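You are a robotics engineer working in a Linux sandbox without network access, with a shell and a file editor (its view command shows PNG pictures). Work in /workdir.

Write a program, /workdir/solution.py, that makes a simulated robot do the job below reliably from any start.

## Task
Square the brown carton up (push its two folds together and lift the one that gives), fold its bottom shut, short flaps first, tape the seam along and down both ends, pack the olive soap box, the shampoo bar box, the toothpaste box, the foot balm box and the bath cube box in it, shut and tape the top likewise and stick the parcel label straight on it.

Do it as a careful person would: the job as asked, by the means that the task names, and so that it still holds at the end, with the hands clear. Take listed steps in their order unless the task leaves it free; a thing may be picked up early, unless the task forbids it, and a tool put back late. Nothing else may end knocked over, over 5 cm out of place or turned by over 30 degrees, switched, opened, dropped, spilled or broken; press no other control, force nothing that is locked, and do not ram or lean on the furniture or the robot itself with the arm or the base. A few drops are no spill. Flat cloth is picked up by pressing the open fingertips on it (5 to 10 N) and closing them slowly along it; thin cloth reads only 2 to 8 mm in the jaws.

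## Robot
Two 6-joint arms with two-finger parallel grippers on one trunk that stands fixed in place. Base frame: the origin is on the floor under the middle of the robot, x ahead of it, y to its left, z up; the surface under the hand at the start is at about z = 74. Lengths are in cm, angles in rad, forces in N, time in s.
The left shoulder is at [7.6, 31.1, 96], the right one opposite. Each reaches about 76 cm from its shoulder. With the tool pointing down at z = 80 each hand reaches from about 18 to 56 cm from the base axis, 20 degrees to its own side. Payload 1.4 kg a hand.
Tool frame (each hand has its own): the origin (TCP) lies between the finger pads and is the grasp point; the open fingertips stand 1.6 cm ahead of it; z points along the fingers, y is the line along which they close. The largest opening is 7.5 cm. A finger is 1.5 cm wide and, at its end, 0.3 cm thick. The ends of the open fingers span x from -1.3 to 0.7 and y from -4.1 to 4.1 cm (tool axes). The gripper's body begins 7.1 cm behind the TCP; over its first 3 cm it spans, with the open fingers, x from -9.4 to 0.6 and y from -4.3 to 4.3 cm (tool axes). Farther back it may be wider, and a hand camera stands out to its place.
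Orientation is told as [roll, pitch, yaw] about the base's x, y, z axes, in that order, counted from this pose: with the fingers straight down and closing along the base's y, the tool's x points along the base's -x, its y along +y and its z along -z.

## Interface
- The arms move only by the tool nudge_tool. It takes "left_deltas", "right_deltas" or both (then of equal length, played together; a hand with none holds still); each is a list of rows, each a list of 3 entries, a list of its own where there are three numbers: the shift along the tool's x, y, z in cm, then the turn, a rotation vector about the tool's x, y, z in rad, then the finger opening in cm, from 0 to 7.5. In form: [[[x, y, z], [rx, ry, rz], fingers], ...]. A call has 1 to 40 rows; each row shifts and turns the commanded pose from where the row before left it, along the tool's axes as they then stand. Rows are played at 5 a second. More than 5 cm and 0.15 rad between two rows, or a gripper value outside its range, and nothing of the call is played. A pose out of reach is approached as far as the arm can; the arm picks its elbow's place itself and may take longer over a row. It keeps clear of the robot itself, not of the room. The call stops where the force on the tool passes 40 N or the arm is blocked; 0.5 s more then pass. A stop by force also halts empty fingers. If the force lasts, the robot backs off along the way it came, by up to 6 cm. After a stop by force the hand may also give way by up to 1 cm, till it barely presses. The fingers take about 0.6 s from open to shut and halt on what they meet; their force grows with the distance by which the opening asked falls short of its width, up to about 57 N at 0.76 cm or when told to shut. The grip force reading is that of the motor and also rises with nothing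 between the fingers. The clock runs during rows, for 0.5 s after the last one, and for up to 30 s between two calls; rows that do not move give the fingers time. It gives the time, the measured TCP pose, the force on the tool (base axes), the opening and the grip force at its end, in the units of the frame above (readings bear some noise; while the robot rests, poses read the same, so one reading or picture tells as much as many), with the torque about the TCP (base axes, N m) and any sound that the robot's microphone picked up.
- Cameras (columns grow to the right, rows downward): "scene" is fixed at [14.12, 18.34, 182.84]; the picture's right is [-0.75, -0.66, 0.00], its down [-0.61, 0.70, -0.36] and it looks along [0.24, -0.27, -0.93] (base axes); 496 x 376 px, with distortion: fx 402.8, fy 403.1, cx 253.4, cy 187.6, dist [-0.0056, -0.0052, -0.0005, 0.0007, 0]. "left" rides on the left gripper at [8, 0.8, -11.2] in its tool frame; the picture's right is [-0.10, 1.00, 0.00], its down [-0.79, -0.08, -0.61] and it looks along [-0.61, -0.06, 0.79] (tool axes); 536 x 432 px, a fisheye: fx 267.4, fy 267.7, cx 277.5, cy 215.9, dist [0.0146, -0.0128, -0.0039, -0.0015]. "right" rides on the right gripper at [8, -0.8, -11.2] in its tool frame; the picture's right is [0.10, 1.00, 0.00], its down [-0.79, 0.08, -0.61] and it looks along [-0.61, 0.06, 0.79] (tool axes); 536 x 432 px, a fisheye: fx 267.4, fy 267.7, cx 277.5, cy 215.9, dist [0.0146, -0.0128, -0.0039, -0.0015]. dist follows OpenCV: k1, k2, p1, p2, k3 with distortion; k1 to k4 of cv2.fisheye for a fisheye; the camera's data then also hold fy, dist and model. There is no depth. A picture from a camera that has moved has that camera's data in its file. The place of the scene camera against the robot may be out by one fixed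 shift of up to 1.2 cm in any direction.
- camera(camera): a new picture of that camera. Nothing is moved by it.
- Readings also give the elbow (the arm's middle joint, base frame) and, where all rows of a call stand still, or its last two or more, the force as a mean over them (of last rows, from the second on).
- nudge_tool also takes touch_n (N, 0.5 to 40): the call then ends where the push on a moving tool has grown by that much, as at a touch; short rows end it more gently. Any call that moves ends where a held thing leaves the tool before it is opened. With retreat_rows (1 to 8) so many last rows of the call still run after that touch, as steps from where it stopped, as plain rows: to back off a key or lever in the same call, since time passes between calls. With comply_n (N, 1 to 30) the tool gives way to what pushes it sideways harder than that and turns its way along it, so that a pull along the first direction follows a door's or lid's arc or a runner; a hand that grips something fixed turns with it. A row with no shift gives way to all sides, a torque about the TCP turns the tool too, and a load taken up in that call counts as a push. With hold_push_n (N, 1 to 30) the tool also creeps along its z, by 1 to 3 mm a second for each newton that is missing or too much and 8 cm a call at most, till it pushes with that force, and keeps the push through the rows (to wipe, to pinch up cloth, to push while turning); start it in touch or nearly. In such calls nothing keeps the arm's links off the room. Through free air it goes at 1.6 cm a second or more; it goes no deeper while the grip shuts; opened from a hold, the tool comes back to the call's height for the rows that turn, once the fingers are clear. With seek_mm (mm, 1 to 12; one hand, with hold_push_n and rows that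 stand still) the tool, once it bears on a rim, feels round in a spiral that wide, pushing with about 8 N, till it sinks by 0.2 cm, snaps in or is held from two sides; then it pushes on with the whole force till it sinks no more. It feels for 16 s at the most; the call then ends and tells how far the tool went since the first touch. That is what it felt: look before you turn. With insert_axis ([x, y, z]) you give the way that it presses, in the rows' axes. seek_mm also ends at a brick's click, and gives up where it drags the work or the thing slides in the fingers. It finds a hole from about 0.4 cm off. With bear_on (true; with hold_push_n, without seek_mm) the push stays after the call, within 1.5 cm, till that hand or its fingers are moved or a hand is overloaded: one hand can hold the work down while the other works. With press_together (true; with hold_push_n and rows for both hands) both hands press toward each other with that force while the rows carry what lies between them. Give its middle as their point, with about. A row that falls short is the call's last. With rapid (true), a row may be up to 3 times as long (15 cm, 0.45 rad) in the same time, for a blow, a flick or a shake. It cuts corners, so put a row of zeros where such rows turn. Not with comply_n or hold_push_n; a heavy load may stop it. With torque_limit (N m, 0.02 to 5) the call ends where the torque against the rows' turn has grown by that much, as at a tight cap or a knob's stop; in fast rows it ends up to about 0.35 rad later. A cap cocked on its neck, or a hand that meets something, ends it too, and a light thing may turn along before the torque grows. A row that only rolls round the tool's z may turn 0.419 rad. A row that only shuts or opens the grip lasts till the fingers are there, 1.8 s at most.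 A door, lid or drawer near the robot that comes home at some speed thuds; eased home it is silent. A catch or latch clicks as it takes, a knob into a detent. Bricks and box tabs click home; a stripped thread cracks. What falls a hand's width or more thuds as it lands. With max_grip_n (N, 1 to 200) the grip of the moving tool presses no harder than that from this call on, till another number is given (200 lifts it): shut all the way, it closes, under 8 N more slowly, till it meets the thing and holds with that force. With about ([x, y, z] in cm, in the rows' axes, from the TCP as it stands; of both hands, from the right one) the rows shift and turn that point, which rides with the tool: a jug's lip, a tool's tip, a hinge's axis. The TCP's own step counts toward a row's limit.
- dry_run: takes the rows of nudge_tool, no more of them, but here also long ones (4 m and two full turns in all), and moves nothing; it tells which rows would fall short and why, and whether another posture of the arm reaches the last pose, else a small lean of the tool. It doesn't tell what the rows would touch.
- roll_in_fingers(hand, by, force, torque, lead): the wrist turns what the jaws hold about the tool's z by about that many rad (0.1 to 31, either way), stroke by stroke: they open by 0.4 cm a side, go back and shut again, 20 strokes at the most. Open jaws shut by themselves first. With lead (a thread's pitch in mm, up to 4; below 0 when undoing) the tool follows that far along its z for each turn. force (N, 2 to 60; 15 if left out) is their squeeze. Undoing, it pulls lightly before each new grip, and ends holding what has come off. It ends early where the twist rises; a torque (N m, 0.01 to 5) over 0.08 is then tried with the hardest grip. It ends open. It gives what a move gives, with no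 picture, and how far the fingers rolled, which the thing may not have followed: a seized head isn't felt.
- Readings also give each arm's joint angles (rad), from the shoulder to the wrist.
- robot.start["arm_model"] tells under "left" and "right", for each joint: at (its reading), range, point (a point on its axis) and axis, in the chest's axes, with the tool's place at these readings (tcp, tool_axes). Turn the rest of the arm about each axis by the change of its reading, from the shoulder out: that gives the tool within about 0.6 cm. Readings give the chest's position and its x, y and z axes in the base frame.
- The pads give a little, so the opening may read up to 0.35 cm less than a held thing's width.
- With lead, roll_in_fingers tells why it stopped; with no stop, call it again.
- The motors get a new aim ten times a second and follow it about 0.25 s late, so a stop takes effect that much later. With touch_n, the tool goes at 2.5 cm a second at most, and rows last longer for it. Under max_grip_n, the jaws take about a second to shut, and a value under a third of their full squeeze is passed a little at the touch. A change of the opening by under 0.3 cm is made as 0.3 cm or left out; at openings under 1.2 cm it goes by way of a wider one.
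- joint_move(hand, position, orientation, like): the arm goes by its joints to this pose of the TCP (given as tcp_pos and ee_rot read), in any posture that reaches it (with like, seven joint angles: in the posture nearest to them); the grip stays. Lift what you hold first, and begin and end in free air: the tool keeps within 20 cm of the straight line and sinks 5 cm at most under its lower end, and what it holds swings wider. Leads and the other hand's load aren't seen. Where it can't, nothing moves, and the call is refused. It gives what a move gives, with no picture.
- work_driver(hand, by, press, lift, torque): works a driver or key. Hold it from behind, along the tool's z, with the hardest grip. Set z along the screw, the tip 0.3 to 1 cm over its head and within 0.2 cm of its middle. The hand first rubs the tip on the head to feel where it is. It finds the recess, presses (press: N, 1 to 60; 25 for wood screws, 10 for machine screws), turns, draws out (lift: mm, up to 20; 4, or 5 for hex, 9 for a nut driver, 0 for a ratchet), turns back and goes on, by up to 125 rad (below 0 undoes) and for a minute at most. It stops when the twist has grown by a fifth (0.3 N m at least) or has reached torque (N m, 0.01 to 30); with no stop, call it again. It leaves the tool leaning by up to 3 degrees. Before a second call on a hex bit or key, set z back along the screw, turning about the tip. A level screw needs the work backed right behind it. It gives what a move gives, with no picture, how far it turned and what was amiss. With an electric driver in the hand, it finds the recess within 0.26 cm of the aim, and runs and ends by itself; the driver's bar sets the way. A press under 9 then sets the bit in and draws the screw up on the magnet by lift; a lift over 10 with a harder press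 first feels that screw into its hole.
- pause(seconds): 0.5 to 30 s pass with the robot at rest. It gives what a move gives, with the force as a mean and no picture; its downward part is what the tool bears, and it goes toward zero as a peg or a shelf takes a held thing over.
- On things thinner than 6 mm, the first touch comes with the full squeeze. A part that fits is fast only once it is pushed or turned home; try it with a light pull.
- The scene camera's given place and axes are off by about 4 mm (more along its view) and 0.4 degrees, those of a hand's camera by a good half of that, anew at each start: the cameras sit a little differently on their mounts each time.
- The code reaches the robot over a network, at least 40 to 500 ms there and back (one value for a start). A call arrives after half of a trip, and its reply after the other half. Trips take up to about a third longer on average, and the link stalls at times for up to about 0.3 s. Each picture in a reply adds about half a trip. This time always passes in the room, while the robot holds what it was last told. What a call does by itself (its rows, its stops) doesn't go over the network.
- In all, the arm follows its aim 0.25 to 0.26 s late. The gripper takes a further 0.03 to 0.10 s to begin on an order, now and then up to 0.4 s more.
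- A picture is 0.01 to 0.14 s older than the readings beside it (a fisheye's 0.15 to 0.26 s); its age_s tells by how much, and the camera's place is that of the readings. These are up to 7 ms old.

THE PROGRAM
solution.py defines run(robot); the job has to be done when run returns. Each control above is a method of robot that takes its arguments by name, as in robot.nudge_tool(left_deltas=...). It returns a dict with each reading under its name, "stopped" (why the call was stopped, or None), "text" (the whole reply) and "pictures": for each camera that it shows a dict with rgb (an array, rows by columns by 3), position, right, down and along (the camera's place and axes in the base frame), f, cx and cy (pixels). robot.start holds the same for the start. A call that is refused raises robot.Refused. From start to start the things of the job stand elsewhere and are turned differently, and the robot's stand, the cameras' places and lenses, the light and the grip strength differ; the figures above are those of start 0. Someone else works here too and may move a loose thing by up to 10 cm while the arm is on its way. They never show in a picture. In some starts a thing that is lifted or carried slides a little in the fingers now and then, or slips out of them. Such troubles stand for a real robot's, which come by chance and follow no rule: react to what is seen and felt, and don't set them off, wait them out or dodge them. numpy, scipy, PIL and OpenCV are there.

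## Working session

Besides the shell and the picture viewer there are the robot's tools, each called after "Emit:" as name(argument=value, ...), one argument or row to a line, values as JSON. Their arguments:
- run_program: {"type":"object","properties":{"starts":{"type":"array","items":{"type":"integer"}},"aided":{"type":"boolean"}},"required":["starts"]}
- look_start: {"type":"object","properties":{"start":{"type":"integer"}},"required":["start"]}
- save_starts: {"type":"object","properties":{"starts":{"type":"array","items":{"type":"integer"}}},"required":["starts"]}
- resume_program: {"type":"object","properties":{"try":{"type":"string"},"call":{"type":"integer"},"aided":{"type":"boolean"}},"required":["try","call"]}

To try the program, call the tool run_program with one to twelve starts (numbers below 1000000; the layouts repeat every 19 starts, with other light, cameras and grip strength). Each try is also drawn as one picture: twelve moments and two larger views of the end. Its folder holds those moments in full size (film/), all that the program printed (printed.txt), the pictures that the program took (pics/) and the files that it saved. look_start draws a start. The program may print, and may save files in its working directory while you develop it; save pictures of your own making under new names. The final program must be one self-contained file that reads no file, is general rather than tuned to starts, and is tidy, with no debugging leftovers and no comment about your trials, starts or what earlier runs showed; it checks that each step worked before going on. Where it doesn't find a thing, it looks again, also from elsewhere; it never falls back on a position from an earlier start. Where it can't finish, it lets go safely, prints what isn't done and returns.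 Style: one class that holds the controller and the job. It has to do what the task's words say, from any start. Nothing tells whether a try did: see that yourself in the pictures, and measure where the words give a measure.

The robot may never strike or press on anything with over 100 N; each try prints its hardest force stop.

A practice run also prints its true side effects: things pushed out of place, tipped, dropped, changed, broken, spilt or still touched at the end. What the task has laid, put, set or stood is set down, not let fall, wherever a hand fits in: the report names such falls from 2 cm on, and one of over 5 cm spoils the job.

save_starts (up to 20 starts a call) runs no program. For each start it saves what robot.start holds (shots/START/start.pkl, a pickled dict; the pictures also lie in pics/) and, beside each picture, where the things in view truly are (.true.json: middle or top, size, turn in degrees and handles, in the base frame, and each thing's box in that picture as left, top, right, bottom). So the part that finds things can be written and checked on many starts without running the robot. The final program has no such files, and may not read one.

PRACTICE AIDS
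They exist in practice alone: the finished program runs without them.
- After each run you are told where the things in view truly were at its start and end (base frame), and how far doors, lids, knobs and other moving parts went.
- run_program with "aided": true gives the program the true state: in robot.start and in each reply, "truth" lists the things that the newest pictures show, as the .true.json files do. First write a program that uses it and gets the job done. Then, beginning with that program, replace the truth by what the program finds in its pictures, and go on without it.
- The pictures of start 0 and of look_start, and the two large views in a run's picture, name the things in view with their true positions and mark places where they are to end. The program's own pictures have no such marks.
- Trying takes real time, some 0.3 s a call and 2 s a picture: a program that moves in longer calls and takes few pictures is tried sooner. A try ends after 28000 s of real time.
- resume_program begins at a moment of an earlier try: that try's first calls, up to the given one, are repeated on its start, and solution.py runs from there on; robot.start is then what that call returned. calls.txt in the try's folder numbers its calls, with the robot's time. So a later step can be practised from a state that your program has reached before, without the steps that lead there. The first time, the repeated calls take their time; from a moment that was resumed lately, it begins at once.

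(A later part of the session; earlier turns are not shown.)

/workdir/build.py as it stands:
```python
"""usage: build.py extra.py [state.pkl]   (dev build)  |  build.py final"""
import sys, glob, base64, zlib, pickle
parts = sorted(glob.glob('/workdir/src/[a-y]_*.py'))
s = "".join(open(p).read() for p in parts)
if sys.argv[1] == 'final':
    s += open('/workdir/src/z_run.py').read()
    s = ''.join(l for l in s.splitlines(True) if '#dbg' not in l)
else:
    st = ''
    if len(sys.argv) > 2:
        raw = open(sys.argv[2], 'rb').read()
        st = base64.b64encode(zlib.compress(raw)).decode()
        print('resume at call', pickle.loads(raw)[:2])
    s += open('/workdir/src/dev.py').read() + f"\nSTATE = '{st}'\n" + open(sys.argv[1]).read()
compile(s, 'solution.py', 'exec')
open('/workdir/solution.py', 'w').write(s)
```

```bash
cd /workdir; grep -v '#dbg' src/h_clear.py; grep -v '#dbg' src/i_gun.py
```

```text
    # ---------------------------------------------------------------- making room

    def room(self, points, ignore=()):
        """The least distance of these points from the things."""
        return min(block_distance(block, points).min() for name, blocks in self.blocks.items()
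                   if name not in ignore for block in blocks)

    def table_margin(self, points):
        return min(cv2.pointPolygonTest(self.table, (float(x), float(y)), True) for x, y in points)

    def push_round(self, name):
        """Turns a box that lies crosswise at the end of the arms' reach till it points at a shoulder: one of its ends
        is pushed away, or drawn nearer with the fingers hooked over it."""
        box, pose = self.blocks[name][0], self.poses[name]

        def away(hand):
            return unit((box.centre - SHOULDERS[hand]) * [1, 1, 0])

        def swing(hand, quarter, angle):
            """The box's pivot, the spot to push, the way to push it, and the turn that comes of it."""
            end = turned(UP, 90 * quarter) @ box.R[:, 0]
            turn = angle * np.sign(np.cross(end, away(hand))[2])
            way, length = np.sign(turn) * np.cross(UP, end), box.half[quarter % 2]
            return box.centre - 0.8 * length * end, 1.5 * length * end - box.half[1 - quarter % 2] * way, way, turn

        def cost(hand, *option):
            pivot, _, _, turn = swing(hand, *option)
            self.set_pose(name, [*(pivot + turned(UP, turn) @ (box.centre - pivot))[:2], pose[2] + turn])
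            cramped = max(-self.room(outline(self.blocks[name]), (name,)), 0)
            grips = self.box_grips(name, hand, loosely=True) if cramped < 1.7 else []
            self.set_pose(name, pose)
            return 0.5 * (hand == "right") + (option[1] < 0) + abs(turn) / 100 + 2 * cramped - grips[0][0] if grips else np.inf

        def plan(hand, option, *posture):
            pivot, spot, way, turn = swing(hand, *option)
            R = tilted(*posture, away(hand))
            steps = (((0, 3.5, 4), (0, 2.2, 0.2), (0, 0.1, 0.2), (0.5, 0.1, 0.2), (1, 0.1, 0.2), (1, 2, 0.5), (1, 3, 4))
                     if option[1] > 0 else ((0, 0, 4), (0, 1.4, 2), (0, 1.4, 0.2), (0.5, 1.6, 0), (1, 1.6, 0), (1, 2, 2), (1, 2, 4)))
            return [fingertip(pivot + turned(UP, share * turn) @ (spot - off * way) + z * UP, R, 0.0) for share, off, z in steps]

        pushing = choices(graded((90, 180, 270)), graded(range(40, 71, 10), 50, 60), graded((-15, 0, 15), 0, 50))
        hooking = choices(graded((180,)), graded(range(35, 56, 5), 35, 30), graded((0,)))
        found = []
        for hand in SIDE:
            swings = itertools.product((0, 1, 2, 3) if box.half[0] < 3 else (0, 2), (-50, -35, 20, 35, 50, 65))
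            options = [(price + more, (option, *posture)) for option in swings if (price := cost(hand, *option)) < np.inf
                       for more, posture in (pushing if option[1] > 0 else hooking)]
            found += [(score, hand, aims) for score, _, aims in self.ranked(hand, plan, sorted(options), (name,), enough=1.0)]
        if not found:
            raise NoWay(f"there is no way to reach the {name}")
        _, hand, aims = max(found, key=lambda f: f[0])
        self.park(OTHER[hand])
        self.travel(**{hand: aims[0]})
        self.move(**{hand: aims[1:]}, step=1.2)
        self.locate(name)

    def drag(self, name):
        """Presses on a box or the gun that lies where it cannot be taken, and drags it toward where it is well reached."""
        box, goal, force = self.blocks[name][0], HANDY["left"], 5.0
        if name == "gun":
            roll, top = self.blocks[name][2].centre, corners(self.blocks[name][2:8])[:, 2].max()
            box, goal, force = level_block(*roll[:2], top - 2.5, (3, 3, 5)), HANDY["right"], 10.0
        lying = outline(self.blocks[name])
        homeward, start = (goal - box.centre) * [1, 1, 0], self.room(lying, (name,))

        def cost(shift):
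            way = [lying + share * shift for share in (0.2, 0.4, 0.6, 0.8, 1)]
            room, off = min(self.room(points, (name,)) for points in way), np.linalg.norm(homeward - shift)
            if room < min(start, 0.7) or off > np.linalg.norm(homeward) - 3 or self.table_margin(way[-1][:, :2]) < 1:
                return np.inf
            return max(off - 16, 0) / 4 + max(2.5 - room, 0) / 2 + np.linalg.norm(shift) / 20

        def plan(hand, shift, share, spin, lean):
            away = unit((box.centre - SHOULDERS[hand]) * [1, 1, 0])
            spot = box.centre + box.half[2] * UP - share * away / np.max(np.abs(away @ box.R)[:2] / (box.half[:2] - 1.1))
            R, pull = tilted(spin, lean, 0, away), force * (0.36 * unit(shift) - UP)
            return [fingertip(spot + t * np.array(shift) + z * UP, R, 0.0, push) for t, z, push in
                    ((0, 3, None), (0, -0.5, None), (0, 0, -force * UP), (0.1, 0, pull), (0.55, 0, pull), (1, 0, pull), (1, 3, None))]

        shifts = [length * turned(UP, turn) @ unit(homeward) for length in (6, 10, 14, 18) for turn in range(-60, 61, 15)]
        shifts = sorted((price, tuple(shift)) for shift in shifts if (price := cost(shift)) < np.inf)[:8]
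        options = choices(shifts, graded((0, 0.5, 1, -1), 0, 1.5), graded((90, 150, 180, 210, 270)),
                          graded((-30, -15, 0, 15, *range(30, 61, 5)), 0, 40))
        hand, option = self.choose(SIDE, plan, options, "reach the " + name, ignore=(name,), need=0.2, enough=1.0)
        aims = plan(hand, *option)
        self.park(OTHER[hand])
        self.travel(**{hand: aims[0]})
        self.move(**{hand: aims[1:3]}, step=1.0)
        if self.point(hand)[2] > box.centre[2]:
            self.move(**{hand: aims[3:-1]}, step=1.2, rest=1)
            self.set_pose(name, self.poses[name] + option[0])
        self.move(**{hand: [self.shifted(hand, z * UP) for z in (0, 3)]}, step=1.5)
        self.locate(name)

    def topple(self, name):
        """Pushes over a box that has come to stand on edge."""
        nearer = min(SIDE, key=lambda hand: np.linalg.norm(self.blocks[name][0].centre - SHOULDERS[hand]))
        if self.look_at(nearer, self.blocks[name][0].centre, 26):
            self.confirm(name, nearer)
        box = self.blocks[name][0]
        if self.sizes[name] == BOXES[name]:
            return

        def cost(side):
            fallen = box._replace(centre=box.centre + side * (box.half[2] + 2.5) * box.R[:, 1], half=box.half[[0, 2, 2]])
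            points = outline([fallen], 3.0)
            return max(2 - self.room(points, (name,)), 0) + max(3 - self.table_margin(points[:, :2]), 0)

        def plan(_, side, *posture):
            way = side * box.R[:, 1]
            spot = box.centre + (box.half[2] - 0.9) * UP - box.half[1] * way
            return [fingertip(spot + ahead * way + z * UP, tilted(*posture, way), 0.0)
                    for ahead, z in ((-2.5, 4), (-2.5, 0), (5.5, 0), (3.5, 4))]

        options = choices([(cost(side), side) for side in (1, -1)], graded(range(0, 360, 45)),
                          graded(range(0, 61, 15), 30, 40), graded(range(-50, 51, 25), 0, 80))
        hand, option = self.choose(SIDE, plan, options, "lay the " + name + " flat", ignore=(name,))
        aims = plan(hand, *option)
        self.park(OTHER[hand])
        self.travel(**{hand: aims[0]})
        self.move(**{hand: aims[1:]}, step=1.2)
        self.locate(name)

    def fetch(self, name, within=68):
        """Brings a box beside the site and so near to the left shoulder, if need be by way of the right hand."""
        for _ in range(6):
            places = self.free_places("left", name, within)
            if not places:
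                break
            with contextlib.suppress(NoWay):
                return self.put_aside("left", name, places)
            self.park("left")
            far = self.far(name)
            if far < 52 and self.box_grips(name, "left"):
                break
            with contextlib.suppress(NoWay):
                self.put_aside("right", name, self.free_places("right", name, max(far - 3, 49)))
                self.park("right")
                continue
            with contextlib.suppress(NoWay):
                self.drag(name)
                continue
            self.push_round(name)
        raise NoWay(f"there is no way to bring the {name} beside the site")

    def far(self, name):
        return np.linalg.norm(self.poses[name][:2] - SHOULDERS["left"][:2])

    def work_room(self):
        """The room that the work on the carton takes."""
        sweep = self.flat_sweep(self.flat_place(("gun", *BOXES))) if self.carton.shear < 10 else []
        return [*SITE, *sweep]

    def in_the_way(self, name, site):
        return name in self.blocks and name not in self.packed and (
            min(block_distance(block, outline(self.blocks[name])).min() for block in site) < 0 or self.far(name) > 69)

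    def clear_site(self, wait=False):
        """Moves the boxes that are in the carton's way, and brings far ones nearer where there is room."""
        site = self.work_room()
        for name in sorted(set(BOXES) - set(self.packed), key=self.far):
            if self.sizes[name] != BOXES[name]:
                self.topple(name)
            must = self.in_the_way(name, site)
            try:
                if must or self.far(name) > max(REACHES[name] - 3, 58):
                    self.fetch(name, 68 if must or not self.box_grips(name, "left", loosely=True) else 56)
            except NoWay:
                if must and not wait:
                    raise

    def make_way(self):
        """Takes the standing carton away from the box that lies nearest to it, till a hand can get at that box."""
        start, yaw = self.carton, bearing(self.carton.R[:, 0])
        name = min(set(BOXES) - set(self.packed), key=lambda name: np.linalg.norm(self.blocks[name][0].centre - start.centre))
        for packed in self.packed:
            self.blocks.pop(packed, None)
        least = min(self.room(outline(panels(start)), CARTON), 1.5) - 0.5

        def cost(place):
            way = [outline(panels(self.on_the_way(place, yaw, t, 90.0))) for t in (0.1, 0.25, 0.5, 0.75, 1)]
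            gap = block_distance(self.blocks[name][0], way[-1]).min()
            if gap < 6 or min(self.room(points, CARTON) for points in way) < least or way[-1][:, 0].min() < 19:
                return np.inf
            self.note(self.on_the_way(place, yaw, 1, 90.0))
            grips = gap < 18 and any(self.box_grips(name, hand, loosely=True) for hand in SIDE)
            self.note(start)
            return np.linalg.norm(place - start.centre[:2]) / 2 - min(gap, 12) - 10 * grips

        for price, place in sorted((cost(place), place) for place in itertools.product(range(30, 51, 5), range(-24, 19, 6))):
            with contextlib.suppress(NoWay):
                if price < np.inf:
                    self.swing_round(place, yaw)
                    return self.see_carton()
        raise NoWay(f"there is no way to reach the {name}")

    @staticmethod
    def flat_sweep(pose):
        """The room that the flat carton and the hands at its folds take up."""
        return moved([level_block(0, 0, 78, (39, 26, 8)), level_block(0, 3, 78, (54, 12, 8))], *pose)

    def flat_cost(self, pose, ignore=()):
        """How ill a pose suits the flat carton for being squared up."""
        (place, yaw), u = self.site("flat"), heading(pose[2])
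        off = (pose - [*place, yaw + 2.0 * (pose[0] - place[0])]) / [4.0, 6.0, 7.0]
        reach = self.solved("left", [fingertip([*pose[:2], TABLE] - 22 * u, leaning(u, 30, np.cross(u, UP)))])[1][0]
        cramped = max(2.0 - self.room(outline(self.flat_sweep(pose)), (*CARTON, *ignore)), 0)
        return off @ off + cramped ** 2 + (max(0.35 - reach, 0) / 0.15) ** 2

    def flat_place(self, ignore=()):
        place, yaw = self.site("flat")
        return min((np.array([*place + [x, y], yaw + 2.0 * x + turn]) for x in (-3.5, -2, 0, 2) for y in range(-4, 11, 2)
                    for turn in (-4, 0, 4)), key=lambda pose: self.flat_cost(pose, ignore))

    def place_flat(self):
        """Brings the flat carton to where both hands reach its folds. Where it lags, the hands aim beyond."""
        best = self.flat_place(BOXES)
        for k in range(5):
            self.locate("flat")
            if self.flat_cost(self.poses["flat"], BOXES) < self.flat_cost(best, BOXES) + 1.2 + 0.3 * k:
                return
            goal = best + np.clip(0.6 * k * (best - self.poses["flat"]), [-2, -2, -4], [2, 2, 4])
            self.slide_carton(goal[:2], goal[2])
        self.locate("flat")

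    def slide_carton(self, place, yaw):
        """Presses on the flat or the shut carton with both hands and slides it to a place, round what is in the way,
        or as far toward it as the arms reach."""
        start, shut = self.carton, self.carton.shear > 10
        top, drag, over = (self.seam()[0][2], 3.0, 7) if shut else (TABLE + 3 * CARD, 2.2, 4)
        shift, swing = np.array([*(place - start.centre[:2]), 0.0]), wrapped(yaw - bearing(start.R[:, 0]), 180)

        def slid(x, y, turn):
            return start._replace(centre=start.centre + shift * [x, y, 0], R=turned(UP, turn * swing) @ start.R)

        def way(via):
            return [slid(*shares) for shares in (*np.linspace(0, via, 4)[1:], *np.linspace(via, 1, 4)[1:])]

        def worth(via):
            rooms = [min(self.room(outline(panels(tube)), CARTON), 3.0) for tube in way(via)]
            return sum(rooms) - np.abs(np.array(via) - 0.5).sum()

        stages = way(max(itertools.product((0.5, 0.0, 1.0), repeat=3), key=worth))

        def plan(hand, along, aside, *posture):
            def pressing(tube, z, push):
                spot = tube.centre - SIDE[hand] * along * tube.R[:, 0] + aside * np.cross(UP, tube.R[:, 0])
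                R = tube.R @ start.R.T @ tilted(*posture, 0, heading(-40 * SIDE[hand]))
                return fingertip([*spot[:2], top + z], R, 2.0, -push * UP)

            aims = [pressing(tube, 0, 7) for tube in (start, *stages)]
            pulls = [b._replace(push=b.push + drag * unit(b.p + b.R @ TIP - a.p - a.R @ TIP + 1e-6))
                     for a, b in itertools.pairwise(aims)]
            return [pressing(start, over, 0), aims[0], *pulls, aims[-1], *(pressing(stages[-1], z, 0) for z in (0, over))]

        alongs, asides = ([np.copysign(9, -start.R[1, 0])], (-5, 5)) if shut else (range(0, 17, 4), (-5, 0, 5, 10))
        options = choices(graded(alongs, 12, 30), graded(asides, 0, 25),
                          graded((0, 180)) + [(0.3, 90), (0.3, 270)], graded(range(-20, 51, 10), 0, 60))
        while True:
            try:
                chosen = self.choose_pair(plan, options, "slide the carton", CARTON, count=30, need=0.0, enough=0.0)
                break
            except NoWay:
                if len(stages) < 3:
                    raise
                del stages[-2:]
        aims = {hand: plan(hand, *chosen[hand]) for hand in SIDE}
        self.approach(**{hand: aims[hand][0] for hand in SIDE})
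        self.move(**{hand: aims[hand][1] for hand in SIDE}, step=1.5)
        self.move(**{hand: aims[hand][2:-3] for hand in SIDE}, step=1.5, rest=2)
        self.move(**{hand: aims[hand][-3:] for hand in SIDE}, step=1.5)
        self.note(stages[-1])
        if not shut:
            self.poses["flat"] = np.array([*stages[-1].centre[:2], bearing(stages[-1].R[:, 0])])

    # ---------------------------------------------------------------- the tape gun

    @staticmethod
    def gun_aim(centre, R, lean=18, side=1, gap=0.0):
        """The tool at the gun's handle, leaning toward its nose; for taping, with the camera on that side (1)."""
        hold = leaning(AHEAD, lean, side * AHEAD)
        return Aim(centre + R @ GUN_GRIP, R @ hold, gap, None, hold.T @ (GUN_ROLLER - GUN_GRIP))

    def at_gun(self, pose, grip, *heights, gap=0.0, roll=0):
        """The aims at and over the gun as it lies there, with the tool rolled so far round its handle."""
        aims = [self.gun_aim(np.array([*pose[:2], 76.9 + z]), turned(UP, pose[2]), *grip, gap) for z in heights]
        return [aim._replace(R=turned(heading(pose[2]), roll) @ aim.R) for aim in aims]

    def take_gun(self, grip=(18, 1), lift=8, roll=0):
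        self.travel(right=self.at_gun(self.poses["gun"], grip, 8, gap=6.0, roll=roll), rest=2)
        self.confirm("gun", "right")
        if self.gun_home is None:
            self.gun_home = self.poses["gun"]
        self.move(right=self.at_gun(self.poses["gun"], grip, 4, 0, gap=6.0, roll=roll), step=2.0)
        self.come_down("right")
        self.fingers("right", 3.2, rest=1, max_grip_n=200)
        self.fingers("right", 0.0)
        if not 1.8 < self.opening("right") < 2.6 + abs(roll) / 30 + 2.2 * bool(self.sizes["gun"]):
            raise Trouble("the tape gun's handle is not in the fingers")
        hold = self.gun_aim(np.zeros(3), np.eye(3), *grip)
        R = turned(AHEAD, -self.sizes["gun"]) @ hold.R
        balls = np.column_stack([(GUN_BALLS[:, :3] - hold.p) @ R, GUN_BALLS[:, 3]])
        self.held["right"] = Load(balls, (np.array([1.0, 0.0, -0.3]) - hold.p) @ R, 4.5)
        self.carrying["right"] = "gun", grip
        del self.blocks["gun"]
        self.move(right=self.at_gun(self.poses["gun"], grip, lift, roll=roll), step=2.0)

    def lay_gun(self, pose, lift=7, roll=0):
        """Lays the gun down, or with the tool rolled sets it on its edge, from which it sinks as the fingers leave it."""
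        over, near, down = self.at_gun(pose, self.carrying["right"][1], *np.add([lift, 1.5, 0], abs(roll) / 40), roll=roll)
        self.travel(right=over)
        self.move(right=near, step=2.0)
        self.move(right=down._replace(push=-5.5 * UP), step=0.5)
        self.held["right"] = self.carrying["right"] = None
        self.move(right=down)
        self.fingers("right", 5.0 if roll else 6.0)
        self.set_pose("gun", pose)
        self.move(right=self.shifted("right", -6 * down.R[:, 2] if roll else 8 * UP))

    def shift_gun(self, goal):
        """Lays the gun there by whichever grip serves both places, or turned only halfway where none does. A gun that
        does not lie on its plate is rolled toward it; one that cannot be gripped is dragged nearer."""
        start, rest = self.poses["gun"], self.sizes["gun"]
        halfway = np.array([*goal[:2], goal[2] + wrapped(start[2] - goal[2]) / 2])

        def plan(_, pose, hold, turn):
            lean, side, roll = hold
            over, down = self.at_gun(pose, (lean, side), 8 + abs(roll) / 8, abs(turn) / 40, gap=6.0, roll=turn)
            return [*self.at_gun(start, (lean, side), 8, 0, gap=6.0, roll=roll), over, down,
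                    down._replace(p=down.p - 6 * down.R[:, 2] * bool(turn))]

        holds = choices(graded(range(-40, 51, 10), 20, 40), graded((-1, 1)), graded((-35, -20, 0, 20, 35), 0, 12))
        below = [*self.blocks["gun"], level_block(*start[:2], TABLE, (80, 80, 0))]
        holds = [(cost, hold) for cost, hold in holds if body_gap(plan("right", goal, hold, 0)[1], below) > 0]
        poses = [(0, goal)] + [(3, halfway)] * bool(self.room(outline(moved(bulk_of("gun"), *halfway)), ("gun",)) > 0.5)
        turns = graded({0: [0], 90: [-60, -50], 180: [88, -88], -90: [60, 50]}[rest])
        try:
            pose, (*grip, roll), turn = self.choose(["right"], plan, choices(poses, holds, turns), "move the tape gun",
                                                    ignore=("gun", "table", *CARTON))[1]
        except NoWay:
            self.gun_home = start if self.gun_home is None else self.gun_home
            return self.drag("gun")
        self.take_gun(grip, 4 + abs(roll) / 8 + 2 * bool(rest), roll)
        self.lay_gun(pose, 4 + abs(roll) / 8, turn)
        if rest:
            self.locate("gun")

    def ready_gun(self):
        """Sees to it that the gun lies out of the way, and such that the hand can take it for taping."""
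        def fits(pose, slack):
            points, aims = outline(moved(bulk_of("gun"), *pose)[::2], 4.0), self.at_gun(pose, (18, 1), 8, 0, gap=6.0)
            reach, clear = self.rate("right", aims, (*self.blocks, "table", "arm"))
            return (reach > 0.02 + 0.06 * slack and clear > 2 * slack + 0.3
                    and min(block_distance(site, points).min() for site in sites) > 2 * slack
                    and self.room(points, ("gun",)) > 3 * slack - 1
                    and (not slack or self.table_margin([pose[:2]]) > min(margin, 6)))

        home = self.poses["gun"] if self.gun_home is None else self.gun_home
        sites = [level_block(*self.site("flat")[0], TABLE, (36, 52, 20))]
        if self.carton.shear < 10:
            sites += self.flat_sweep(self.flat_place(("gun", *BOXES)))
        margin = self.table_margin([home[:2]])
        changes = choices(graded(range(-12, 13, 3), 0, 10), graded(range(-21, 10, 3), 0, 10), graded(range(0, 71, 5), 0, 40))
        for _ in range(4):
            if not self.sizes["gun"] and fits(self.poses["gun"], 0):
                return
            pose = next((home + change for slack in (1, 0.4) for _, change in changes if fits(home + change, slack)), None)
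            if pose is None:
                raise Trouble("there is no room for the tape gun")
            self.shift_gun(pose)
        if self.sizes["gun"]:
            raise Trouble("the tape gun does not come to lie on its plate")

    def return_gun(self):
        """Lays the gun back where it was."""
        for _ in range(4):
            self.locate("gun")
            off = self.poses["gun"] - self.gun_home
            if not self.sizes["gun"] and np.hypot(*off[:2]) < 2.0 and abs(wrapped(off[2])) < 12:
                return
            self.shift_gun(self.gun_home)
        raise Trouble("the tape gun does not come to lie where it was")
```

```bash
cd /workdir; python3 build.py final; python3 w/lint.py; wc solution.py; cp solution.py /tmp/final_123.py
```

```text
undefined set()
unused imports set()
unused top ['run']
Trouble unused methods []
   unset attrs set() unread set()
NoWay unused methods []
   unset attrs set() unread set()
CartonPacker unused methods []
   unset attrs set() unread set()
unused in plan 1401 ['hand']
unused in stop 1525 ['hand']
unused in plan 1748 ['hand']
unused in plan 1819 ['hand']
long lines [(505, 136), (576, 131), (1336, 135), (1339, 135), (1398, 132), (2142, 133), (2182, 134), (2520, 137), (2526, 131)]
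classes ['Trouble', 'NoWay', 'CartonPacker']
  2798  19305 155675 solution.py
```

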